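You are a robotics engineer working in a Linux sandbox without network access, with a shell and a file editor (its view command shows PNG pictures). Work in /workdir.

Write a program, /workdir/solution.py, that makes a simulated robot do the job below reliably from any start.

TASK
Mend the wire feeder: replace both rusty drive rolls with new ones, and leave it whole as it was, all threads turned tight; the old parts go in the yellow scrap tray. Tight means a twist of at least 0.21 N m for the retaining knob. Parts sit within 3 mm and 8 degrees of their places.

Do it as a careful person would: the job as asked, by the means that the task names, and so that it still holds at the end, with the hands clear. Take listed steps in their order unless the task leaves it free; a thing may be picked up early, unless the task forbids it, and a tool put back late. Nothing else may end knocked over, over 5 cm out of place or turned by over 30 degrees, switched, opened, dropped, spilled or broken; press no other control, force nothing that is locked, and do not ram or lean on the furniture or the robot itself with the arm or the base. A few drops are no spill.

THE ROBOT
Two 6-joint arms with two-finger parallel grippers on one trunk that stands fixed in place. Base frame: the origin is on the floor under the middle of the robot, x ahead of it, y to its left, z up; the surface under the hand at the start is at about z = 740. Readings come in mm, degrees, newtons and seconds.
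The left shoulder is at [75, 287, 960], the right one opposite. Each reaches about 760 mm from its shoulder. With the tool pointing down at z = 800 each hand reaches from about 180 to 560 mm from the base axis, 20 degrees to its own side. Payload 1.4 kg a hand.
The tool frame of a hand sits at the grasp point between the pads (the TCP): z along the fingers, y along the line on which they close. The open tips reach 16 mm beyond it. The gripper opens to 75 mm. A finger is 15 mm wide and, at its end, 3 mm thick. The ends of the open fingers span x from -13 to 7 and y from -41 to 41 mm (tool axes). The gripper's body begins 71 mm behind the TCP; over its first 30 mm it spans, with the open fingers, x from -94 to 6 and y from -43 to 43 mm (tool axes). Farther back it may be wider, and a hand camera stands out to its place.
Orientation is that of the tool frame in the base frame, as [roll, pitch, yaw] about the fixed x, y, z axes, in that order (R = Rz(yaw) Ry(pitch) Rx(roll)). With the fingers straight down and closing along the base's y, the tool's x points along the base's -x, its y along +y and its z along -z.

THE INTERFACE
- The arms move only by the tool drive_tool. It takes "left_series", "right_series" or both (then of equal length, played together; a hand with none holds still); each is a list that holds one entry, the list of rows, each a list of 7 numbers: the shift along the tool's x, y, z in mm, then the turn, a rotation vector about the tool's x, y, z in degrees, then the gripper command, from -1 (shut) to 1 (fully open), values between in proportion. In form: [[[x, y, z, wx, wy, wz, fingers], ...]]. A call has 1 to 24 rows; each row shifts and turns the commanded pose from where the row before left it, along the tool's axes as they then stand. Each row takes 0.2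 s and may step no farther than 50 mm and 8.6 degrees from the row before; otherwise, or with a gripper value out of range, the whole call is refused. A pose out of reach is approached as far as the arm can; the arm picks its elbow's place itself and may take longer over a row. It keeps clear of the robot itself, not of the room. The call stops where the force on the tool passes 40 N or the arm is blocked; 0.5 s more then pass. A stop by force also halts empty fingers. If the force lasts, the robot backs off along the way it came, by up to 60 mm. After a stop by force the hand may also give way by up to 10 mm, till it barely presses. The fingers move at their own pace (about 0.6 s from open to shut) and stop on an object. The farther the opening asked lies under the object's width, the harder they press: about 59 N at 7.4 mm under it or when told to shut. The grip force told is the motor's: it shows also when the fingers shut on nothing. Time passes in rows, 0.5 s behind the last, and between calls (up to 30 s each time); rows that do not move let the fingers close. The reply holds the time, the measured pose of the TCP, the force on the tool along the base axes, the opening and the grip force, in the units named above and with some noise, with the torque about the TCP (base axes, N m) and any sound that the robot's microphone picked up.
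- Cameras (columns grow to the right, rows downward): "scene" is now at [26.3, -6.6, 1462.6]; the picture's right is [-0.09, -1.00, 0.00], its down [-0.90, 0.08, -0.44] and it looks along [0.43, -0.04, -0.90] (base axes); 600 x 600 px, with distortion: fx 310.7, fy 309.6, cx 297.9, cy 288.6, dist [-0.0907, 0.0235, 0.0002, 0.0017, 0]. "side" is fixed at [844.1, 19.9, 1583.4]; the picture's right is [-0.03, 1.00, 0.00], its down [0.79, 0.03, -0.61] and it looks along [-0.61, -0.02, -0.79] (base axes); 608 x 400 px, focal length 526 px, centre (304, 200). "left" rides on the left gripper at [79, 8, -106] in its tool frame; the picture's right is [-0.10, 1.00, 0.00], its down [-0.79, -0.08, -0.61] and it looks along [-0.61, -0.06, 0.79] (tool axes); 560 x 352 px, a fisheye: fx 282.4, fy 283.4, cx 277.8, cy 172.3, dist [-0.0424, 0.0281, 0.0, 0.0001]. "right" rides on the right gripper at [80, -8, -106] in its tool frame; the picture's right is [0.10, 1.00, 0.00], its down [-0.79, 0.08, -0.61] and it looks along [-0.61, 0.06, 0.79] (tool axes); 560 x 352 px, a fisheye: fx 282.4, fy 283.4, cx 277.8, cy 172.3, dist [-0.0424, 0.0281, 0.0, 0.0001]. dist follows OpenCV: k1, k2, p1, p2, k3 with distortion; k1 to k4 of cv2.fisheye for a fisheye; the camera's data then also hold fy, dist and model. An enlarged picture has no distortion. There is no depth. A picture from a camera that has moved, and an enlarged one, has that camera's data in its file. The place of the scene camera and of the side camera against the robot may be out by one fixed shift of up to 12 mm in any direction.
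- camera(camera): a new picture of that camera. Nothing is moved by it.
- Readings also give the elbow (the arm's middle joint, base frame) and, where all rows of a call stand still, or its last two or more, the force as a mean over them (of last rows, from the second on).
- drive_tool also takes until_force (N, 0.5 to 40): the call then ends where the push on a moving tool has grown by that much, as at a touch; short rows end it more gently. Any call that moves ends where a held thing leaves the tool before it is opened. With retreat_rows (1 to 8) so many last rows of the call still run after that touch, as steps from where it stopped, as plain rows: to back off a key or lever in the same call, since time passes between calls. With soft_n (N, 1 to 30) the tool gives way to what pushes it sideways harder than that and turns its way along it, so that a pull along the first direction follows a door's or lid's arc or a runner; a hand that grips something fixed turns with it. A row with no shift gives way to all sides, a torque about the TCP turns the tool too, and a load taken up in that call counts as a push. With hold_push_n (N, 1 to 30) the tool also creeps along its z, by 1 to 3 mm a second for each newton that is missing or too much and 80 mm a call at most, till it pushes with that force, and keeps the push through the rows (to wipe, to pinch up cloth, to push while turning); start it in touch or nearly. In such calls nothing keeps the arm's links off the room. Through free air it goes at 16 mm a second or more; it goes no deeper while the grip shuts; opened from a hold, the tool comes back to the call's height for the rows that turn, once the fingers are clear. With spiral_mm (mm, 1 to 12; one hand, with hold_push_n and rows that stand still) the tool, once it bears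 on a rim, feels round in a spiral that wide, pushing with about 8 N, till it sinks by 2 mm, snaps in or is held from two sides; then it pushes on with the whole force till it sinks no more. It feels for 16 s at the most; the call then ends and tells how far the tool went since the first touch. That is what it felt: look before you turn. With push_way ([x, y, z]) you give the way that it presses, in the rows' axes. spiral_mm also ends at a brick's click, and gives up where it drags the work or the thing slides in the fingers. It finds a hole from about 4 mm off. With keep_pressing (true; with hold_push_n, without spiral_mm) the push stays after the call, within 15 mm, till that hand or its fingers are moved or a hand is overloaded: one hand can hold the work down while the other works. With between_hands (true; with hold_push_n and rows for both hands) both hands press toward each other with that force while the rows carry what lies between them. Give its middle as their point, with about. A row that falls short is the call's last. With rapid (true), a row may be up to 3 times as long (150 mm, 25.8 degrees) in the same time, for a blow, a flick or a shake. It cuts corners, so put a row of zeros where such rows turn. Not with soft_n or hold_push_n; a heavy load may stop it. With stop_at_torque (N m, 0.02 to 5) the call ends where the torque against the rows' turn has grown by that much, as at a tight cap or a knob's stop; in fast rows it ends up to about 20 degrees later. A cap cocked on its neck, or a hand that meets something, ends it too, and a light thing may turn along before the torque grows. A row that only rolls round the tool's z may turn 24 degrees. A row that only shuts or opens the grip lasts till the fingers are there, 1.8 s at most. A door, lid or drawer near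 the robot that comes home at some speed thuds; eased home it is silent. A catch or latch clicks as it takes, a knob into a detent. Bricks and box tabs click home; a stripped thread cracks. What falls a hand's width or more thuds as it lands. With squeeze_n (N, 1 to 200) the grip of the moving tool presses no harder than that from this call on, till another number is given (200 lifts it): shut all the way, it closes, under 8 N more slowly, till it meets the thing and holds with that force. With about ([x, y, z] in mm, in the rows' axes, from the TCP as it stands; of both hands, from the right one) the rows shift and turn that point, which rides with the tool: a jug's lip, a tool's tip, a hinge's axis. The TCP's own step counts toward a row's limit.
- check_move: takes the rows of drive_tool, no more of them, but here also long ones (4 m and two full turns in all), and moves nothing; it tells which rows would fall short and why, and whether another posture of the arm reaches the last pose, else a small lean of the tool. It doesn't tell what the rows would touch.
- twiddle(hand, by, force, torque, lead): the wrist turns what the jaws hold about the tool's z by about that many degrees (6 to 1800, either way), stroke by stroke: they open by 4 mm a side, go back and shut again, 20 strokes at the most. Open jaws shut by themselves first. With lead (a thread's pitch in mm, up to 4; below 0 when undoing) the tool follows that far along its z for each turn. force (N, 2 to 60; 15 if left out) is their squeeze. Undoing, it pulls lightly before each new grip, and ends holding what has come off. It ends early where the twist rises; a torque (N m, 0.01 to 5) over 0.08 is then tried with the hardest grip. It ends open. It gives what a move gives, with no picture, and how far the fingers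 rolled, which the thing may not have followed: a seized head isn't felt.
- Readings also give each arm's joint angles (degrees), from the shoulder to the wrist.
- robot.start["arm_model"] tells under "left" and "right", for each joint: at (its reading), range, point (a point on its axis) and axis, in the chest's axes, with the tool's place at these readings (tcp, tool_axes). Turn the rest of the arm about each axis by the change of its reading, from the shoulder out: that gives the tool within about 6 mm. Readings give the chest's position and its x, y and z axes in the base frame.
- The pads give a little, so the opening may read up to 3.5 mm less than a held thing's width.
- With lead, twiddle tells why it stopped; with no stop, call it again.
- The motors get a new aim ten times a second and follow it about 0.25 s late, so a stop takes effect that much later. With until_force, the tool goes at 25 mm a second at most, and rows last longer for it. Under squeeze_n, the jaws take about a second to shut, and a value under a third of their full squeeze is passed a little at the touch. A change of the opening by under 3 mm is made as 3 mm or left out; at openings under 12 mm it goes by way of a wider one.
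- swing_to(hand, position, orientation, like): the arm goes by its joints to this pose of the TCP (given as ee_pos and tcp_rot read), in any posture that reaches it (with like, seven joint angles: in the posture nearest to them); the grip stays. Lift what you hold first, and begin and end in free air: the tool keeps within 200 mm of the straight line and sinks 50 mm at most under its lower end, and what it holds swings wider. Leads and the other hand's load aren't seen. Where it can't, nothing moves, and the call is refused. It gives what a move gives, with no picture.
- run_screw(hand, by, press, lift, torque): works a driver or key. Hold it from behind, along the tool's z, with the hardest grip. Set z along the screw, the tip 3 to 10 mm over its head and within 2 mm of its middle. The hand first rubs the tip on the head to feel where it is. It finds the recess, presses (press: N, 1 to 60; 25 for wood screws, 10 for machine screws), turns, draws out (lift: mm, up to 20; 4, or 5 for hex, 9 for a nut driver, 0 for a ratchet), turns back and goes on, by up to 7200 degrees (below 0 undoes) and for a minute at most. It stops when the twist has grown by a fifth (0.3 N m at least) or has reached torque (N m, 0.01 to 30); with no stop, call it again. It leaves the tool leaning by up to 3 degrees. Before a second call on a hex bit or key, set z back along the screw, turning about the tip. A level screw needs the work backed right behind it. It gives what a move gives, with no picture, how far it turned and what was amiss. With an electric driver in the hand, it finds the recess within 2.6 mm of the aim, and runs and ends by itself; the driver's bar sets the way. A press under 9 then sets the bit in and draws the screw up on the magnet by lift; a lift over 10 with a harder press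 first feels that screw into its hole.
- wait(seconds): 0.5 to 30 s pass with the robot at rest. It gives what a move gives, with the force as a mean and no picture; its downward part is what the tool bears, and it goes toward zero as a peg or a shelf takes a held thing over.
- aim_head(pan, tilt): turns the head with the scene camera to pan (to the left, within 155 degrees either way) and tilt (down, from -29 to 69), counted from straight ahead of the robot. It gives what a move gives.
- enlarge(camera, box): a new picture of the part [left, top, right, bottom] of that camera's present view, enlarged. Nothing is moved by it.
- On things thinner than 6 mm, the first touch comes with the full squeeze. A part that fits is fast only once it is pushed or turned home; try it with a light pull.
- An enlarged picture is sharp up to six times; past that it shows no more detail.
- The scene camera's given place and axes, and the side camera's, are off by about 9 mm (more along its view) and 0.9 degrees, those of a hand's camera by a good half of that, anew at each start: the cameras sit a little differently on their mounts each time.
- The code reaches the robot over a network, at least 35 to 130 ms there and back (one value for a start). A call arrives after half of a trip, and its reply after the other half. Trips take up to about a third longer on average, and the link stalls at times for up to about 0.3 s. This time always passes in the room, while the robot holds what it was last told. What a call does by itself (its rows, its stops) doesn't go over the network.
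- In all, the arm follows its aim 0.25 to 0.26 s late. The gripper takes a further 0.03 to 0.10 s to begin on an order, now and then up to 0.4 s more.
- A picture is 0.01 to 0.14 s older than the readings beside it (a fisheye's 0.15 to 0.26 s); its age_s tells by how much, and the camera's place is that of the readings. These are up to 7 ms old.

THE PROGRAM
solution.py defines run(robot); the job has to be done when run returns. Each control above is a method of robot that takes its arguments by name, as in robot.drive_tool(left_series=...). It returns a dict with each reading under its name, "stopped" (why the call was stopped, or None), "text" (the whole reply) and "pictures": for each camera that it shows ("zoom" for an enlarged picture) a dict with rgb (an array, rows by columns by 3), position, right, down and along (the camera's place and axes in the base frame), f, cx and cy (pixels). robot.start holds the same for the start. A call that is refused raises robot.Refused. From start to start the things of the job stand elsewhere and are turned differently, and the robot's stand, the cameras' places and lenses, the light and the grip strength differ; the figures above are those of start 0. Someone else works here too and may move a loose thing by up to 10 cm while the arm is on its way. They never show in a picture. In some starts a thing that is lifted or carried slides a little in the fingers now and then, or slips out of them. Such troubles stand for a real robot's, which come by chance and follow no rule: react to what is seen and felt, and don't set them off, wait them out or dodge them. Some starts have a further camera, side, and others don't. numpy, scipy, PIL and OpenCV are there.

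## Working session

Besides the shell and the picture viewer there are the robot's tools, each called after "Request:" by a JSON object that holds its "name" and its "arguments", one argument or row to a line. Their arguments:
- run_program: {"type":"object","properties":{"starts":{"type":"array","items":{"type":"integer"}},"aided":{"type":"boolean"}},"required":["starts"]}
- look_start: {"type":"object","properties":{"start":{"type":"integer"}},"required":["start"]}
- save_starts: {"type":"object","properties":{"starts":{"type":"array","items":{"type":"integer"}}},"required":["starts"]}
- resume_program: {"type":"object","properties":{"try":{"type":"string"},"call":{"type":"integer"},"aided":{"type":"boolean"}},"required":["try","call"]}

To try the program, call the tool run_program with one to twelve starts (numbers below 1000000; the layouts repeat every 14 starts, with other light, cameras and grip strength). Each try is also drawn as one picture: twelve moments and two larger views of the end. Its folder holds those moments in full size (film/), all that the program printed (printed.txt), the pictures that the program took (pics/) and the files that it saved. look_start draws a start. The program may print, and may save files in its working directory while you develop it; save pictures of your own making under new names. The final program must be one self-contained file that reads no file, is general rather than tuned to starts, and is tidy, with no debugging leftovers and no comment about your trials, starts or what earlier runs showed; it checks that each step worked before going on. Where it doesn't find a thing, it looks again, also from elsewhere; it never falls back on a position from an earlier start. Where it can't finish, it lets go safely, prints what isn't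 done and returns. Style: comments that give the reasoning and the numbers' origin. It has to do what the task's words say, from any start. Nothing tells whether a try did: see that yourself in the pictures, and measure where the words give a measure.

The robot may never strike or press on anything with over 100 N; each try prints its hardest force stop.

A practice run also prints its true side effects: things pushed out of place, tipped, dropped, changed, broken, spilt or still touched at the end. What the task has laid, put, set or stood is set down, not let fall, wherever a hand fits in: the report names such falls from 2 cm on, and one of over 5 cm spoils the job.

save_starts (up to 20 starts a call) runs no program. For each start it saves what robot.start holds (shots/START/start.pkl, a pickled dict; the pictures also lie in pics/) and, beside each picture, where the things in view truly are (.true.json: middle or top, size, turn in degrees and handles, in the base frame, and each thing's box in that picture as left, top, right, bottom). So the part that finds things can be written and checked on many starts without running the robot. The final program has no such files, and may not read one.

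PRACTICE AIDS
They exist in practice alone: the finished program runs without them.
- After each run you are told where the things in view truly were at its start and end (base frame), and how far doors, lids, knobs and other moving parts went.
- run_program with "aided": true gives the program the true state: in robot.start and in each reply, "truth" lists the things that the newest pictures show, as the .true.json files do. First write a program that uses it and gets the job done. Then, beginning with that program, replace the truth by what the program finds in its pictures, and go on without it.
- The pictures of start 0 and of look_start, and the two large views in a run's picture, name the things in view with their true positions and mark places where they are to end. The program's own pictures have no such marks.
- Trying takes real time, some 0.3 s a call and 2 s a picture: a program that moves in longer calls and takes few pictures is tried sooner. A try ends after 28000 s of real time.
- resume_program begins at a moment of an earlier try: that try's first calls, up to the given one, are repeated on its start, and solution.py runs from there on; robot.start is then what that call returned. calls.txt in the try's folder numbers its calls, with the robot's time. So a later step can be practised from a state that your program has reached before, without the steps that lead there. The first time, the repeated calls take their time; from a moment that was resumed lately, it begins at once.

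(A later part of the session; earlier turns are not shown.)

```bash
cd /workdir && cat src/60_job.py
```

```text
# ---------------------------------------------------------------- the job

SIDES = {1: 'left', -1: 'right'}
THREAD = 6 * PITCH      # how far above its seat a knob meets the thread
# Twice the 0.21 N m asked for, and under a third of what the thread is known to bear.
TWIST = 0.42
TWIST_RISE = 0.021      # N m for each degree that the hand is sent on once the knob is seated


class Job:

    def __init__(self, robot):
        self.robot = robot
        self.hands = [Hand(robot, side) for side in SIDES.values()]
        self.bench = Bench(robot)

    def prepare(self):
        """Finds the feeder, and has each hand learn where it truly is against it."""
        self.withdraw(*self.hands)
        self.bench.find_feeder()
        self.bench.survey()
        for hand in self.hands:
            hand.base = self.bench.base
        for hand in self.hands[::-1]:
            for station in ((300, 330, 880, 20), (250, 450, 880, 40), (300, 250, 900, -20)):
                self.go(hand, hand.station(*station))
                if hand.calibrate():
                    break
            else:
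                raise Setback(f'the {hand.side} camera does not show its fingers')
            self.take_bearings(hand)
        # The hands tell better than the scene camera where the robot's platform is.
        self.bench.base = shift(*np.mean([hand.errors[6:] for hand in self.hands], axis=0)) @ self.bench.base

    def take_bearings(self, hand):
        """Has a hand look at the feeder from several places, till a look agrees with those before."""
        views = [spin(hand.bearing(np.eye(4)) + turn) @ shift(-back, 0, z) @ aim(0, 15)
                 for turn, back, z in ((0, 60, 190), (-25, 110, 170), (25, 80, 170), (0, 140, 180),
                                       (-20, 170, 170), (20, 160, 170), (0, 200, 190))]
        looks = 0
        for T in views:
            if hand.reaches(T, 45) and self.bench.obstacles(None, 20).free(T, finger_points(60)):
                self.go(hand, T, 60)
                before = hand.now
                if hand.fix(self.bench.feeder(), 45):
                    looks += 1
                    if looks > 1 and norm(gap(before, hand.now)[:3]) < 6:
                        return
        if not looks:
            raise Setback(f'the {hand.side} camera does not show the feeder')

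    # ---- getting about

    def travel(self, hand, T, opening=None):
        known = self.bench.base is not None
        hand.travel(T, opening, [self.bench.obstacles(None, margin) for margin in (20, 8, 0) if known])

    def withdraw(self, *hands):
        """Sends hands out to their own sides, clear of each other and of the scene camera's view."""
        for hand in hands:
            T = hand.station(200, 540, 960, 50)
            if norm(gap(hand.now, T)[:3]) > 60:
                self.travel(hand, T)

    def go(self, hand, T, opening=None):
        """Only one hand at a time is over the table."""
        self.withdraw(*(other for other in self.hands if other is not hand))
        self.travel(hand, T, opening)

    def fix(self, hand):
        if over_feeder(hand.now) and not hand.fix(self.bench.feeder()):
            raise Setback(f'the {hand.side} camera does not show the feeder')

    # ---- picking up and setting down

    def approach(self, thing, goals):
        """Hovers over a thing till it is seen where the plan has it."""
        for _ in range(4):
            plan = Plan(self.bench, self.hands, thing, goals)
            hand = plan.hand
            self.go(hand, shift(z=HOVER) @ plan.start @ plan.grasp, thing.part.width + OPEN)
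            self.fix(hand)
            seen = hand.find(thing.part, plan.start, 6 if shaft_at(plan.start) else 20)
            if seen is None:
                if not shaft_at(thing.pose):
                    thing.pose = None
                raise Setback(f'the {thing.name} is not where it was')
            step = gap(plan.start, seen)
            thing.pose = shift(*seen[:2, 3], thing.pose[2, 3]) @ spin(heading(seen))
            if norm(step[:2]) < 8 and abs(step[5]) < 8:
                plan.start = seen
                return plan
        raise Setback(f'the {thing.name} is seen in a new place each time')

    def reach_round(self, hand, T):
        hand.move(shift(z=20) @ T)
        hand.settle(shift(z=20) @ T, 1.5, 3)
        hand.move(T, 10)
        hand.settle(T, 1.2)

    def pick(self, thing, goals):
        """Gets a thing into a hand that can take it to one of the goals. Where no
        hand reaches both ends, it changes hands on the table."""
        if thing.pose is None and not thing.carried:
            raise Setback(f'the {thing.name} is not to be found')
        try:
            plan = Plan(self.bench, self.hands, thing, goals)
        except OutOfReach:
            plan = self.pick(thing, [self.halfway(thing, goals)])
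            self.set_down(plan.hand, plan.goal)
        if not thing.carried:
            plan = self.approach(thing, goals)
            hand, tool = plan.hand, plan.start @ plan.grasp
            self.reach_round(hand, tool)
            hand.clasp(thing, plan.start)
            thing.pose, thing.carried, hand.grasp = None, True, plan.grasp
            hand.move(shift(z=HOVER) @ tool, 6)
            hand.check()
        return plan

    def halfway(self, thing, goals):
        """A place on the table to which one hand can take a thing, and from which one can take it on."""
        for T in self.bench.table_places(thing)[:12]:
            with suppress(OutOfReach):
                Plan(self.bench, self.hands, thing, [T])
                Plan(self.bench, self.hands, Thing(thing.skin, T), goals)
                return T
        raise Setback(f'no hand can bring the {thing.name} to its place')

    def bring(self, hand, T):
        """Carries the held thing to T, and sees how it now sits in the hand."""
        self.go(hand, hand.tool_for(T))
        hand.check()
        self.fix(hand)
        if not hand.measure():
            raise Setback(f'the {hand.held.name} is not seen in the hand')

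    def let_go(self, hand, T):
        hand.held.pose = T
        hand.release()

    def set_down(self, hand, T):
        self.bring(hand, shift(z=HOVER) @ T)
        hand.move(hand.tool_for(shift(z=8) @ T), 15)
        free = hand.force[2]
        for depth in (5, 11, 17, 23):
            hand.move(hand.tool_for(shift(z=-depth) @ T), 4)
            hand.check()
            if hand.force[2] > free + 5 or hand.carried[2, 3] > T[2, 3] - depth + 5:
                break
        self.let_go(hand, shift(*hand.carried[:2, 3], T[2, 3]) @ spin(heading(hand.carried)))

    def line_up(self, hand, T):
        """Holds the part at T, just over a shaft, to within the play that it has there."""
        self.bring(hand, shift(z=20) @ T)
        hand.move(hand.tool_for(T), 10)
        self.fix(hand)
        hand.settle(hand.tool_for(T), 0.6, 1.5)
        hand.check()

    # ---- the rolls

    def scrap(self, roll):
        plan = self.pick(roll, self.bench.tray_places(roll))
        hand = plan.hand
        tool = hand.tool_for(plan.goal)
        self.go(hand, shift(*tool[:2, 3], 160) @ spin(heading(tool @ spin(90)) - 90) @ shift(-60) @ aim(0, 5))
        hand.check()
        tray = self.bench.find_tray(hand.look())
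        if tray is None or norm(gap(tray, self.bench.tray)[:2]) > 20:
            raise Setback('the tray is not where it was')
        self.set_down(hand, plan.goal)

    def fit_roll(self, roll, side):
        plan = self.pick(roll, [seat(side, ROLL_SEAT)])
        hand, T = plan.hand, plan.goal
        # Straight down first; a roll that sits on the hexagon is rocked and turned a little.
        wiggles = [np.eye(4)] + [spin(60 * k) @ shift(1.5) @ spin(7 * (-1) ** k - 60 * k) for k in range(6)]
        for _ in range(3):
            self.line_up(hand, shift(z=HEX_TOP + ROLL.half + 3 - ROLL_SEAT) @ T)
            for wiggle in wiggles:
                for _ in range(3):
                    before = hand.carried[2, 3]
                    hand.move(hand.tool_for(shift(z=max(before - 10 - ROLL_SEAT, -6)) @ T @ wiggle), 4)
                    hand.check()
                    if hand.carried[2, 3] > before - 2:
                        break
                if hand.carried[2, 3] < ROLL_SEAT + 3:
                    self.let_go(hand, T)
                    self.inspect(hand, roll, T)
                    return
            hand.move(shift(z=25) @ hand.now, 6)
        raise Setback('the roll does not go on')

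    def inspect(self, hand, thing, T):
        self.fix(hand)
        seen = hand.find(thing.part, T, 6)
        if seen is None or norm(gap(seen, T)[:3]) > 2.5 or lean(seen) > 5:
            raise Setback(f'the {thing.name} is not seen on its seat')

    # ---- the knobs

    def take_off(self, knob):
        """Unscrews a knob and stands it on the feeder's plate."""
        side = shaft_at(knob.pose)
        plan = self.approach(knob, self.bench.plate_places(knob, side) + self.bench.table_places(knob)[:6])
        hand, grasp, sweep = plan.hand, plan.grasp, plan.sweep
        K = seat(side, plan.start[2, 3]) @ spin(heading(plan.start))
        hand.swivel(shift(z=HOVER) @ K, grasp, 0, -sweep)
        self.reach_round(hand, K @ spin(-sweep) @ grasp)
        hand.held, hand.load, lead = knob, inv(grasp), np.zeros(3)
        for _ in range(int(9 * 180 / sweep)):
            before = hand.carried[2, 3]
            lead += 0.6 * gap(hand.carried, K)[:3]
            hand.swivel(K, grasp, -sweep, sweep, (2, 12), KNOB.width - 8)
            hand.check()
            if hand.carried[2, 3] > before + 3:
                hand.move(shift(z=16) @ hand.now, 8)
                if hand.carried[2, 3] > before + 10:
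                    break
            K = shift(z=PITCH * sweep / 180) @ K
            hand.swivel(shift(*lead) @ K, grasp, sweep, -sweep, (2, 0), KNOB.width + OPEN)
        else:
            raise Setback('the knob does not come off')
        knob.pose, knob.carried, knob.tight, hand.grasp = None, True, False, grasp
        self.set_down(hand, plan.goal)

    def fit_knob(self, knob, side):
        plan = self.pick(knob, [seat(side, KNOB_SEAT)])
        hand, sweep = plan.hand, plan.sweep
        K = shift(z=THREAD) @ plan.goal
        for _ in range(4):
            self.line_up(hand, shift(z=5) @ K @ spin(sweep))
            hand.move(hand.tool_for(shift(z=-6) @ K @ spin(sweep)), 4)
            hand.swivel(K, inv(hand.load), sweep, -sweep, (-6, -7), turn=12)
            # A knob that has taken the thread stays where it is under a light pull.
            before = hand.carried[2, 3]
            hand.move(shift(z=7) @ hand.now, 4)
            hand.check()
            if hand.carried[2, 3] < before + 3:
                break
        else:
            raise Setback('the knob does not take the thread')
        K = shift(z=-PITCH * sweep / 180) @ K
        knob.pose, knob.carried = K, False
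        hand.relax()
        hand.swivel(K, plan.grasp, -sweep, sweep, opening=KNOB.width + OPEN)
        self.screw_down(plan, K, 5 * 360 - 4 * sweep)

    def tighten(self, knob):
        """Goes on with a knob that is on its thread."""
        plan = self.approach(knob, [knob.pose])
        K = seat(shaft_at(knob.pose), plan.start[2, 3]) @ spin(heading(plan.start))
        plan.hand.swivel(shift(z=HOVER) @ K, plan.grasp, 0, plan.sweep)
        self.reach_round(plan.hand, K @ spin(plan.sweep) @ plan.grasp)
        self.screw_down(plan, K, 0)

    def screw_down(self, plan, K, free):
        """Turns a knob till it is tight: in whole strokes for the free degrees, then in
        steps so small that the twist can't rise much past its aim in one of them."""
        hand, knob, grasp, sweep = plan.hand, plan.thing, plan.grasp, plan.sweep
        hand.held, hand.load, lead = knob, inv(grasp), np.zeros(3)
        readings, twist = [], 0.0
        for _ in range(int(8 * 180 / sweep)):
            lead += 0.6 * gap(hand.carried, K)[:3]
            angle = sweep
            while angle > -sweep and not knob.tight:
                step = min(angle + sweep, max(free, np.clip((TWIST - twist) / TWIST_RISE, 2, 15)))
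                hand.swivel(K, grasp, angle, angle - step, (-1, -1), KNOB.width - 8)
                hand.check()
                angle, free = angle - step, free - step
                readings.append(hand.torque[2])
                # The wrist's own friction is what was read while the knob ran free.
                twist = readings[-1] - np.clip(np.median(readings), 0, 0.15)
                knob.tight = twist > TWIST - 0.05
                if twist > 0.1:
                    free = 0
            if knob.tight:
                break
            K = shift(z=max(-PITCH * sweep / 180, KNOB_SEAT - K[2, 3])) @ K
            hand.swivel(shift(*lead) @ K, grasp, -sweep, sweep, opening=KNOB.width + OPEN)
        else:
            raise Setback('the knob does not get tight')
        knob.pose = seat(shaft_at(K), KNOB_SEAT) @ spin(heading(hand.carried))
        hand.release()
        self.inspect(hand, knob, knob.pose)

    # ---- the whole

    def nearest(self, skin, side):
        """The loose thing to take for a side: one that is in a hand, else the one furthest that way."""
        return max(self.bench.loose(skin), key=lambda thing: (
            thing.carried, -np.inf if thing.pose is None else side * thing.pose[1, 3]))

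    def steps(self):
        """What is still to do, in the leaflet's order: words, and the step where it can be taken."""
        bench = self.bench
        knobs, rolls = ({side: bench.fitted(part, side) for side in SIDES} for part in (KNOB, ROLL))
        new = {side: bool(roll) and roll.skin == STEEL for side, roll in rolls.items()}
        for side, name in SIDES.items():
            if knobs[side] and not new[side]:
                yield f'taking the {name} knob off', partial(self.take_off, knobs[side])
        for roll in bench.loose(RUST):
            if not bench.in_tray(roll.pose):
                yield 'scrapping a loose rusty roll', partial(self.scrap, roll)
        for side, name in SIDES.items():
            if rolls[side] and not new[side]:
                yield f'scrapping the {name} rusty roll', not knobs[side] and partial(self.scrap, rolls[side])
        for side, name in SIDES.items():
            if not new[side]:
                spare = not rolls[side] and self.nearest(STEEL, side)
                yield f'fitting the {name} new roll', spare and partial(self.fit_roll, spare, side)
        for side, name in SIDES.items():
            if knobs[side] and new[side]:
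                if not knobs[side].tight:
                    yield f'tightening the {name} knob', partial(self.tighten, knobs[side])
            else:
                spare = new[side] and self.nearest(DARK, side)
                yield f'fitting the {name} knob', spare and partial(self.fit_knob, spare, side)

    def recover(self):
        """Frees the hands and takes stock."""
        for hand in self.hands:
            if hand.held and not (hand.held.carried and hand.holds()):
                hand.release()
        self.withdraw(*self.hands)
        self.bench.survey()

    def unload(self, but=None):
        """Stands what the hands still carry on the table."""
        for hand in self.hands:
            if hand.held and hand.held is not but:
                self.set_down(hand, Plan(self.bench, self.hands, hand.held, self.bench.table_places(hand.held)).goal)

    def attempt(self, words, step):
        try:
            step()
            return True
        except (Setback, self.robot.Refused) as setback:
            print(f'Setback in {words}: {setback}.')
            return False

    def mend(self):
        failures = Counter()
        while True:
            words, step = next(((w, s) for w, s in self.steps() if s and failures[w] < 3), (None, None))
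            if step is None:
                return
            if not self.attempt(words, lambda: (self.unload(but=step.args[0]), step())):
                failures[words] += 1
                self.attempt('taking stock', self.recover)


def run(robot):
    job = Job(robot)
    if job.attempt('finding the feeder', job.prepare):
        job.mend()
        job.attempt('emptying the hands', job.unload)
        job.attempt('clearing the hands', job.recover)
    left = [words for words, _ in job.steps()]
    print('Not done: ' + '; '.join(left) + '.' if left else 'Both rolls are replaced and both knobs are tight.')
```

```bash
cd /workdir && cat src/20_shapes.py src/30_vision.py src/35_table.py
```

```text
# ---------------------------------------------------------------- shapes

# What a surface looks like. PLAIN things only hide others.
DARK, RED, PLATE, STEEL, RUST, PLAIN = range(1, 7)


class Shape:
    """Prisms (outline, bottom, top, skin) along z, and points on their edges.

    Each point knows its edge's direction and the two faces that meet there, which
    tells from where it is seen. A clockwise outline is a hole.
    """

    def __init__(self, prisms, spacing):
        self.prisms, rows = prisms, []

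        def add(points, *columns):
            rows.append(np.hstack([points] + [np.ones((len(points), 1)) * c for c in columns]))

        for outline, bottom, top, skin in prisms:
            if skin in (RED, PLAIN):
                continue
            sides = np.roll(outline, -1, 0) - outline
            lengths = norm(sides, axis=1)
            along = raised(sides / lengths[:, None], 0)
            outward = np.cross(along, UP)
            counts = np.maximum(1, np.round(lengths / spacing)).astype(int)
            k = np.repeat(np.arange(len(outline)), counts)
            shares = np.concatenate([(np.arange(n) + 0.5) / n for n in counts])
            rim = outline[k] + sides[k] * shares[:, None]
            add(raised(rim, top), along[k], UP, outward[k], [skin, True])
            add(raised(rim, bottom), along[k], -UP, outward[k], [skin, True])
            for z in np.linspace(bottom, top, int((top - bottom) / spacing) + 1)[1:-1]:
                add(raised(outline, z), UP, np.roll(outward, 1, 0), outward, [skin, False])
        rows = np.vstack(rows)
        self.points, self.along, self.face, self.other = (rows[:, i:i + 3] for i in (0, 3, 6, 9))
        self.skin, self.rim = rows[:, 12].astype(int), rows[:, 13] > 0

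    def facing(self, eye):
        to_eye = eye - self.points
        return (to_eye * self.face).sum(1) > 0, (to_eye * self.other).sum(1) > 0


class Fixture(Shape):
    """A shape seen from above, known by its outlines and the colours on their two sides."""

    # For the skin inside and the skin outside: the mix of red, green and blue that rises outward.
    CONTRASTS = {(DARK, PLATE): (0, 1, 0), (PLATE, RED): (1, -1, 0), (STEEL, DARK): (0, -1, 0),
                 (RUST, PLATE): (-1, 1, 0), (RUST, DARK): (-1, 1, 0)}

    def edges(self, view, T):
        """The edge points that show at pose T, with their pixels, normals and colour mixes."""
        one, other = self.facing(inv(T)[:3, 3])
        k = np.flatnonzero(one != other)
        pixels, normals = view.across(T, self.points[k], self.along[k])
        outward = view.pixels(apply(T, self.points[k] + 0.1 * (self.face[k] + self.other[k]))) - pixels
        normals *= np.sign((outward * normals).sum(1))[:, None]
        probes = pixels + np.array([-1.5, 2, 3.5])[:, None, None] * normals
        inside, near, far = sample(view.paint(T, self.prisms), probes, cv2.INTER_NEAREST)
        mix = np.zeros((len(k), 3))
        for (a, b), colour in self.CONTRASTS.items():
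            mix[(self.skin[k] == a) & (inside == a) & (near == b) & (far == b)] = colour
        use = mix.any(1)
        return self.points[k[use]], pixels[use], normals[use], mix[use]

    def match(self, view, T, reach):
        points, pixels, normals, mix = view.in_sight(self.edges(view, T))
        offset, found = peaks((slopes(view.smooth, pixels, normals, reach) * mix[:, None]).sum(2), 2.5)
        return points, pixels + offset[:, None] * normals, normals, found


class Part(Shape):
    """A loose part, about round, with its bore as the last prism. It is known by all
    its edges, whatever their colour: steel mirrors the room, and anything may lie behind.

    period is the turn after which it looks the same. The pads hold it at the yaw flats,
    where the opening reads width; the tool's point pad is then on its axis, and the
    finger tips reach down to tips.
    """

    def __init__(self, name, prisms, period, flats, width, pad, tips):
        super().__init__(prisms, 1.2)
        self.name, self.period, self.flats = name, period, flats
        self.width, self.pad, self.tips = width, np.array(pad, float), tips
        self.radius, self.half = norm(self.points[:, :2], axis=1).max(), self.points[:, 2].max()
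        self.hull = np.vstack([raised(circle(0, 0, self.radius, 16), z) for z in (-self.half, self.half)])

    def grasp(self, yaw, tilt):
        """The tool's pose, in the part's axes, that holds it upright."""
        T = aim(yaw, tilt) @ shift(*-self.pad)
        return shift(z=self.tips - apply(T, FINGER_EDGE)[:, 2].min()) @ T

    def edges(self, view, T):
        eye = inv(T)[:3, 3]
        one, other = self.facing(eye)
        k = np.flatnonzero(self.rim & (one | other))
        # An edge is hidden if its line of sight runs through the part.
        rays = eye - self.points[k]
        rays /= norm(rays, axis=1)[:, None]
        probes = self.points[k] + np.array([0, 1, 2, 4, 7, 11, 16])[:, None, None] * rays
        radius, z = norm(probes[..., :2], axis=2), probes[..., 2]
        solid = np.any([(z > bottom) & (z < top) & (radius < norm(outline, axis=1).min() - 0.3)
                        for outline, bottom, top, _ in self.prisms[:-1]], axis=0)
        k = k[~(solid & (radius > norm(self.prisms[-1][0][0]))).any(0)]
        return (self.points[k], *view.across(T, self.points[k], self.along[k]))

    def match(self, view, T, reach):
        points, pixels, normals = view.in_sight(self.edges(view, T))
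        offset, found = peaks(norm(slopes(view.even, pixels, normals, reach), axis=2), 1.2)
        return points, pixels + offset[:, None] * normals, normals, found


# ---------------------------------------------------------------- dimensions
# All were fitted to close-up pictures from many sides, to about 0.2 mm. Places are in
# the feeder's frame: the origin is on the table, midway under the two shafts; x runs
# from the feeder's front to its back, y to the left.

TABLE_Z = 740.0                 # in the robot's base frame, as the task gives it
SHAFT_Y = 34.0
PLATE_TOP, HEX_TOP, STUD_TOP = 58.0, 82.3, 92.0
ROLL_SEAT, KNOB_SEAT = 77.0, 95.0       # the heights of the parts' middles when fitted
PITCH = 1.25                    # M8, right-handed; the knob is off after 6 turns
TRAY_SIZE, TRAY_FLOOR, TRAY_RIM = (150.0, 130.0), 4.0, 30.0
LEAFLET_TOP = 265.0
BODY_OUTLINE = rect(-61, 102, -122, 122)


def cog(x, y, teeth, root, tip, phase):
    """A gear's outline. A tooth takes 0.72 of the pitch at its foot and 0.26 at its crest."""
    a = np.radians(phase + (np.arange(teeth)[:, None] + [-.36, -.13, .13, .36]).ravel() * 360 / teeth)
    return np.c_[x, y] + np.tile([root, tip, tip, root], teeth)[:, None] * np.c_[np.cos(a), np.sin(a)]


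def feeder_prisms():
    """The feeder without rolls and knobs."""
    prisms = [(BODY_OUTLINE, 0, 52, RED),
              (rect(-53.1, 94.4, -104.9, 104.9), 56.5, 57, PLATE),      # plate, as its rounded edge shows
              (rect(-6, 46, -154, -122), 0, 50, PLAIN),                 # torch socket
              (rect(-46, -20, -146, 146), 0, 6, PLAIN),                 # feet
              (cog(-21, 0, 16, 15.1, 17.95, 2.8), 58.9, 66.1, DARK)]    # pinion
    for y, half in ((0, 3.75), (90, 6.75), (-90, 6.75)):                # wire guides and their tubes
        prisms += [(rect(14.85, 26.2, y - half, y + half), 58.4, 80.7, DARK),
                   (rect(18, 23, y - half - 7, y + half + 7), 74, 79.7, PLAIN)]
    for side in (1, -1):
        y = side * SHAFT_Y
        lever = apply(shift(48.9, side * 88) @ spin(side * -52), raised(rect(-10, 47, -8, 8), 0))[:, :2]
        prisms += [(cog(0, y, 22, 21.55, 24.4, 10.2), 58.9, 66.1, DARK),
                   (circle(0, y, 14, 24), 66.1, 71, STEEL),             # the roll's seat
                   (circle(0, y, 10.2, 6, 30), 71, HEX_TOP, PLAIN),
                   (circle(0, y, 4.3, 8), HEX_TOP, STUD_TOP, PLAIN),
                   (lever, 58, 70.2, PLATE),                            # the idler's lever, pivot and roll
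                   (circle(48.9, side * 88, 5, 12), 70.2, 72.4, DARK),
                   (circle(77.5, side * 51.3, 16.5, 16), 60, 82, PLAIN)]
    return prisms


def knob_outline():
    a = np.arange(64) * np.pi / 32
    return (13.95 + np.cos(8 * a))[:, None] * np.c_[np.cos(a), np.sin(a)]


# The outline of a finger as its hand's camera sees it, in tool axes, with y counted
# outward from the pad: down the slanting back, across the tip and up the front.
FINGER_EDGE = np.array([[-47.4, 2, -31.5], [-17.6, 0, 1.3], [-5.1, 0, 15.4], [5, 0, 15.3],
                        [5.9, 2.6, 16], [6, 7.5, -12.1], [5.9, 20.7, -43.5]])

# Its sections: z, x from and to, and the thickness.
FINGER = np.array([[16, -5, 6, 3], [-13, -32, 6, 8.5], [-44, -62, 6, 21], [-57, -94, 7, 28]])

# The bore is 0.4 mm wider all round than the shaft, and turns 5 degrees either way on it.
ROLL = Part('roll', [(circle(0, 0, 19.37), -4.5, 6, STEEL), (circle(0, 0, 20), 2.8, 5.4, STEEL),
                     (circle(0, 0, 20), -1.15, 1.15, STEEL), (circle(0, 0, 20), -5.4, -2.8, STEEL),
                     (circle(0, 0, 10.66, 6, 30)[::-1], -6, 6, STEEL)],
            period=60, flats=None, width=39.2, pad=(-1.5, 0, 11), tips=-5)
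# Each pad bears on two of the eight lobes, so the knob can't rock in the grip.
KNOB = Part('knob', [(knob_outline(), -3.7, 11.7, DARK), (circle(0, 0, 12.45, 32), -12, -1, STEEL),
                     (circle(0, 0, 4.45, 24)[::-1], -12, 11.7, DARK)],
            period=45, flats=22.5, width=27, pad=(-3, 0, 8), tips=-5)


# ---------------------------------------------------------------- pictures

def camera_pose(picture):
    return squared([picture['right'], picture['down'], picture['along']], picture['position'])


def project(lens, Q):
    """The pixels of points given in a camera's axes, through that camera's lens."""
    xy = Q[..., :2] / np.maximum(Q[..., 2:], 1e-3)
    if 'dist' in lens:
        k, r2 = lens['dist'], np.minimum((xy ** 2).sum(-1, keepdims=True), 1e4) + 1e-12
        if lens.get('model') == 'fisheye':
            a = np.arctan(np.sqrt(r2))
            xy = xy * a * (1 + a ** 2 * (k[0] + a ** 2 * (k[1] + a ** 2 * (k[2] + a ** 2 * k[3])))) / np.sqrt(r2)
        else:
            xy = (xy * (1 + r2 * (k[0] + r2 * (k[1] + r2 * k[4])) + 2 * (xy @ [k[3], k[2]])[..., None])
                  + r2 * [k[3], k[2]])
    # Pixel centres lie at whole numbers in OpenCV, at halves in the camera's data.
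    return xy * [lens['f'], lens.get('fy', lens['f'])] + [lens['cx'] - 0.5, lens['cy'] - 0.5]


def sample(image, pixels, how=cv2.INTER_LINEAR):
    if not pixels.size:
        return np.zeros(pixels.shape[:2] + image.shape[2:], image.dtype)
    pixels = np.clip(pixels, -1e4, 1e4).astype(np.float32)
    return cv2.remap(image, pixels[..., 0], pixels[..., 1], how, borderMode=cv2.BORDER_REPLICATE)


class View:
    """A picture, with the place of its camera and of whatever blocks its sight."""

    def __init__(self, picture, place, blockers=()):
        self.lens, self.place = picture, place
        self.rgb = np.ascontiguousarray(picture['rgb'])
        self.smooth = cv2.GaussianBlur(self.rgb.astype(np.float32), (0, 0), 0.8)
        self.even = 60 * np.log(self.smooth + 25)       # edges on black count as much as those on grey
        self.size = np.array(self.rgb.shape[1::-1])
        self.blocked = np.zeros(self.rgb.shape[:2], np.uint8)
        for corners in blockers:
            cv2.fillConvexPoly(self.blocked, cv2.convexHull(self.fixed(corners)), 1, shift=3)

    def pixels(self, Q):
        return project(self.lens, Q)

    def fixed(self, Q):
        """Pixels in eighths, as OpenCV's drawing takes them."""
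        return np.clip(self.pixels(Q) * 8, -1e6, 1e6).round().astype(np.int32)

    def clear(self, pixels):
        """Which of these pixels are in the picture and not blocked."""
        column, row = np.moveaxis(np.clip(pixels.round(), 0, self.size - 1).astype(int), -1, 0)
        return (self.blocked[row, column] == 0) & (pixels > 4).all(-1) & (pixels < self.size - 5).all(-1)

    def in_sight(self, edges):
        use = self.clear(edges[1])
        return [column[use] for column in edges]

    def edge_maps(self, slack):
        """For each of eight directions: how surely an edge across it lies within slack pixels."""
        dx, dy = (cv2.Sobel(self.even, -1, *order, scale=1 / 8) for order in ((1, 0), (0, 1)))
        angle = 0.5 * np.arctan2(2 * (dx * dy).sum(2), (dx * dx - dy * dy).sum(2))
        strength = np.clip(np.sqrt((dx * dx + dy * dy).sum(2)) / 2.5 - 0.4, 0, 1)
        disc = cv2.getStructuringElement(cv2.MORPH_ELLIPSE, (2 * slack + 1,) * 2)
        maps = np.array([cv2.blur(cv2.dilate(strength * np.clip(
            1.8 - abs(wrap(angle * 8 / np.pi - way, 8)) * 1.5, 0, 1), disc), (slack | 1,) * 2) for way in range(8)])
        # What can't be seen speaks neither for a pose nor against it.
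        maps[:, self.blocked > 0] = maps[:, [0, -1]] = maps[:, :, [0, -1]] = 0.3
        return maps

    def across(self, T, points, along):
        """The pixels of edge points at pose T (in the camera's axes), and the unit normals there."""
        pixels = self.pixels(apply(T, points))
        d = self.pixels(apply(T, points + 0.1 * along)) - pixels
        return pixels, d[:, ::-1] * [-1, 1] / np.maximum(norm(d, axis=1), 1e-9)[:, None]

    def paint(self, T, prisms):
        """The skin that each pixel should show; low and far prisms are painted first."""
        skins, eye = np.zeros_like(self.blocked), inv(T)[:3, 3]
        for outline, bottom, top, skin in sorted(prisms, key=lambda p: (p[2], -norm(p[0].mean(0) - eye[:2]))):
            low, high = (self.fixed(apply(T, raised(outline, z))) for z in (bottom, top))
            for wall in np.stack([low, np.roll(low, -1, 0), np.roll(high, -1, 0), high], 1):
                cv2.fillConvexPoly(skins, wall, skin, shift=3)
            cv2.fillPoly(skins, [high], skin, shift=3)
        return skins


def slopes(image, pixels, normals, reach):
    """The image's slope along each normal, every half pixel out to reach either way."""
    s = np.arange(-reach - 1.5, reach + 1.6, 0.5)
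    lines = pixels[:, None] + s[:, None] * normals[:, None]
    aside = normals[:, None, ::-1] * [1.5, -1.5]
    values = sum(sample(image, lines + k * aside) for k in (-1, 0, 1)) / 3
    return (values[:, 4:] - values[:, :-4]) / 2


def peaks(strength, least):
    """Where each row of slopes peaks, in pixels from its middle, and whether it is a real edge."""
    s = (np.arange(strength.shape[1]) - strength.shape[1] // 2) / 2
    i, j = 1 + (strength * (1 - 0.3 * (s / s[-1]) ** 2))[:, 1:-1].argmax(1), np.arange(len(strength))
    a, b, c = strength[j, i - 1], strength[j, i], strength[j, i + 1]
    found = (b > least) & (b > np.maximum(a, c) - 0.12 * least)
    return s[i] + 0.25 * np.clip((c - a) / np.maximum(2 * b - a - c, 1e-9), -2, 2), found


def fit(view, shape, T, reaches, doubt):
    """Moves a shape's pose T, in the camera's axes, till its edges lie on the picture's.

    Edges are sought ever nearer by reaches (pixels). The pose is taken to be out by about
    doubt, along and about its own axes. Returns it with the share of the edge points
    that are within a pixel.
    """
    prior, stiffness = T, 1 / np.square(doubt)
    for reach in reaches:
        points, targets, normals, found = shape.match(view, T, reach)
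        if found.sum() < 20:
            return T, 0.0
        scale = max(reach / 2.5, 0.7)
        for _ in range(3):
            Q = apply(T, points)
            miss = ((targets - view.pixels(Q)) * normals).sum(1)
            G = view.lens['f'] / Q[:, 2:] * np.c_[normals, -(normals * Q[:, :2]).sum(1) / Q[:, 2]] @ T[:3, :3]
            J = np.c_[G, np.radians(np.cross(points, G))]
            weight = found / (1 + (miss / scale) ** 2) ** 2 / scale ** 2      # strays count for little
            step = np.linalg.solve(J.T @ (weight[:, None] * J) + np.diag(stiffness),
                                   J.T @ (weight * miss) + stiffness * gap(np.eye(4), inv(T) @ prior))
            T = T @ pose(rot(step[3:]), step[:3])
    return T, float(np.mean(found & (abs(miss) < 1)))


def search(view, shape, guesses, shifts, step, doubt, tries=5):
    """The best pose of a shape among all guesses, each moved by all shifts (step mm apart).

    A quick score, how much edge of the right direction lies near the shape's edge points,
    picks a few unlike poses; the one that then fits best is returned, with its share.
    Poses are in the frame that the view's place is in.
    """
    to_camera = inv(view.place)
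    shifts = shifts @ to_camera[:3, :3].T
    guesses = [to_camera @ T for T in guesses]
    slack = int(np.ceil(0.6 * step * view.lens['f'] / norm(apply(guesses[0], shape.points.mean(0)))))
    maps = view.edge_maps(slack)
    scores = np.zeros((len(guesses), len(shifts)))
    for i, T in enumerate(guesses):
        points, _, normals = shape.edges(view, T)[:3]
        if len(points):
            k = np.linspace(0, len(points) - 1, 120).astype(int)
            way = np.round(np.arctan2(normals[k, 1], normals[k, 0]) * 8 / np.pi).astype(int) % 8
            pixels = view.pixels(apply(T, points[k]) + shifts[:, None])
            column, row = np.clip(pixels.round(), 0, view.size - 1).astype(int).transpose(2, 0, 1)
            scores[i] = maps[way, row, column].mean(1)
    results = []
    for _ in range(tries):
        i, j = np.unravel_index(scores.argmax(), scores.shape)
        reaches = np.geomspace(max(1.5 * slack, 3), 2, 5).round()
        results.append(fit(view, shape, shift(*shifts[j]) @ guesses[i], reaches, doubt))
        alike = np.array([norm(gap(guesses[i], T)) < 8 for T in guesses])
        scores[np.ix_(alike, norm(shifts - shifts[j], axis=1) < 2.2 * step)] = -1
    T, share = max(results, key=lambda result: result[1])
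    # Like edges side by side, as on a roll's grooves, can hold a fit one groove off.
    for hop in np.vstack([np.eye(3), -np.eye(3)]) * 2 * step if 0.25 < share < 0.8 else ():
        results.append(fit(view, shape, shift(*hop) @ T, reaches, doubt))
    T, share = max(results, key=lambda result: result[1])
    return view.place @ T, share


class Eye:
    """A camera. Its place, like all that it finds, is in the feeder's frame."""

    def __init__(self, robot, name):
        self.robot, self.name, self.lens = robot, name, robot.start['pictures'][name]

    def blockers(self):
        """Convex blocks, in the camera's axes, that are in its way."""
        return []

    def enlarge(self, point, size):
        """An enlarged picture, size raw pixels wide, around a point in the camera's axes."""
        # The enlargement is square, as wide as its box; a flat box lets it come nearer the edge.
        half = np.array([size / 2, size / 8])
        middle = np.clip(project(self.lens, np.array(point, float)), half, self.lens['rgb'].shape[1::-1] - half)
        box = [int(round(v)) for v in (*(middle - half), *(middle + half))]
        return self.robot.enlarge(camera=self.name, box=box)['pictures']['zoom']

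    def look(self, point=None, radius=None, blockers=()):
        """The whole picture, or an enlargement that holds a ball around a point."""
        if point is None:
            picture = self.robot.camera(camera=self.name)['pictures'][self.name]
        else:
            point = apply(inv(self.place), point)
            picture = self.enlarge(point, np.clip(2 * radius / norm(point) * self.lens['f'], 95, 280))
        return View(picture, self.place, [*self.blockers(), *blockers])

    def screens(self, point):
        """The feeder's body as a blocker, if the camera looks from over it at a point beside it."""
        low, high = BODY_OUTLINE.min(0), BODY_OUTLINE.max(0)
        beside, eye = (np.r_[low - p[:2], p[:2] - high] for p in (point, self.place[:3, 3]))
        block = apply(inv(self.place), lattice(*np.linspace(low, high, 12).T, (0, 56)))
        block = block[block[:, 2] > 30]
        return [block] if beside.max() > 0 > eye[beside.argmax()] and len(block) else []

    def find(self, part, near, span):
        """The pose of a part that stands within span mm of near, or None."""
        view = self.look(near[:3, 3], part.radius + span + 10, self.screens(near[:3, 3]))
        step = max(0.8, span / 14)
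        guesses = [near @ spin(turn) for turn in steps(part.period / 2, 7.5)]
        shifts = lattice(steps(span, step), steps(span, step), steps(min(span, 8), 3 * step))
        T, share = search(view, part, guesses, shifts, step, (5, 5, 5, 1, 1, 10))
        return T if share > 0.5 else None
# ---------------------------------------------------------------- the table from above

CELL = 2.0
XS, YS = steps(400, CELL), steps(700, CELL)


def cells(points):
    """The map's rows and columns at these places."""
    index = np.round((points[..., :2] - [XS[0], YS[0]]) / CELL)
    return np.clip(index, 0, [len(XS) - 1, len(YS) - 1]).astype(np.int32)


def disc(radius):
    return cv2.getStructuringElement(cv2.MORPH_ELLIPSE, (2 * int(round(radius / CELL)) + 1,) * 2)


class Map:
    """A picture redrawn from straight above, as if all in it lay at the height z."""

    def __init__(self, view, z):
        Q = apply(inv(view.place), lattice(XS, YS, [z])).reshape(len(XS), len(YS), 3)
        self.view, self.z, self.pixels = view, z, view.pixels(Q)
        self.seen = view.clear(self.pixels) & (Q[..., 2] > 0.3 * norm(Q, axis=2))
        rgb = sample(view.smooth, self.pixels)
        light = rgb.sum(2)
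        # Differences between the shares of red, green and blue, which shadows hardly change.
        tint = -np.diff(rgb, axis=2) / (light[..., None] + 30)
        self.red = tint[..., 0] > 0.24
        self.yellow = tint[..., 1] > 0.18
        self.brown = (tint.sum(2) > 0.12) & ~self.red & ~self.yellow
        # The cameras' casts differ, so the table's colour is taken from the picture itself.
        around = self.seen & ~self.yellow & (abs(XS[:, None]) < 150) & (abs(YS) < 450)
        table = np.median(np.c_[tint[around], light[around]], axis=0) if around.any() else np.zeros(3)
        self.odd = (norm(tint - table[:2], axis=2) > 0.045) & ~self.yellow
        self.dark = self.odd & ~self.brown & ~self.red & (light < 0.6 * table[2])
        # Whatever is wider than any part: the feeder, the leaflet, the floor.
        self.bulk = cv2.morphologyEx(self.odd.astype(np.uint8), cv2.MORPH_OPEN, disc(32)) > 0

    def covered(self, prisms, margin):
        """Where these prisms are in the picture, with a margin."""
        skins = sample(self.view.paint(inv(self.view.place), prisms), self.pixels, cv2.INTER_NEAREST)
        return cv2.dilate(skins, disc(margin)) > 0

    def spots(self, mask, size, on, off, least):
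        """The poses, best first, where mask is set on one band and not on another.

        The bands are given in mm outside the outline of a circle (size is its
        radius) or of a rectangle (size is its two sides).
        """
        mask = np.where(self.seen, mask, 0.4).astype(np.float32)
        is_round = np.isscalar(size)
        side = steps((size if is_round else norm(size) / 2) + 1.5 * max(*off, 0), CELL)
        turns, scores = [0] if is_round else np.arange(-90, 90, 3), []
        for turn in turns:
            uv = abs(apply(spin(-turn), lattice(side, side))[:, :2]).reshape(len(side), len(side), 2)
            outside = norm(uv, axis=2) - size if is_round else (uv - np.array(size) / 2).max(2)
            a, b = ((outside >= low) & (outside <= high) for low, high in (on, off))
            scores.append(cv2.filter2D(mask, -1, a / a.sum() - b / b.sum()))
        best, poses = np.max(scores, axis=0), []
        while best.max() > least and len(poses) < 20:
            i, j = np.unravel_index(best.argmax(), best.shape)
            turn = turns[np.argmax([score[i, j] for score in scores])]
            poses.append(shift(XS[i], YS[j], self.z) @ spin(turn))
            cv2.circle(best, (int(j), int(i)), int(1.5 * np.max(size) / CELL), 0, -1)
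        return poses


# ---------------------------------------------------------------- what a hand may run into

def finger_points(opening):
    sections = np.vstack([np.linspace(a, b, 6) for a, b in zip(FINGER, FINGER[1:])])
    return np.array([(x, sign * (opening / 2 + y), z) for z, back, front, thick in sections
                     for x in np.linspace(back, front, 8) for y in (0, thick) for sign in (1, -1)])


# In tool axes: the gripper's body as the task gives it, the wrist, and the camera on its stalk.
BODY = np.vstack([lattice(np.linspace(-94, 6, 8), np.linspace(-43, 43, 7), (-71, -105)),
                  lattice((-90, -50, -10), (-40, 0, 40), (-150, -220)),
                  lattice((72, 100), (-22, 0, 22), (-98, -128))])


class Obstacles:
    """The heights of everything on the table, grown by a margin; a hand that
    is free at a pose is also free all the way up from it."""

    def __init__(self, prisms, wall, margin):
        heights = wall * np.float32(LEAFLET_TOP)
        for outline, _, top, _ in sorted(prisms, key=lambda prism: prism[2]):
            cv2.fillPoly(heights, [cells(outline)[:, ::-1].copy()], float(top))
        self.margin = margin
        self.near, self.far = cv2.dilate(heights, disc(margin)), cv2.dilate(heights, disc(margin + 8))

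    def free(self, T, fingers):
        tips, body = apply(T, fingers), apply(T, BODY)
        return ((tips[:, 2] > self.near[tuple(cells(tips).T)] - 0.5).all()
                and (body[:, 2] > self.far[tuple(cells(body).T)] + self.margin + 6).all())
```

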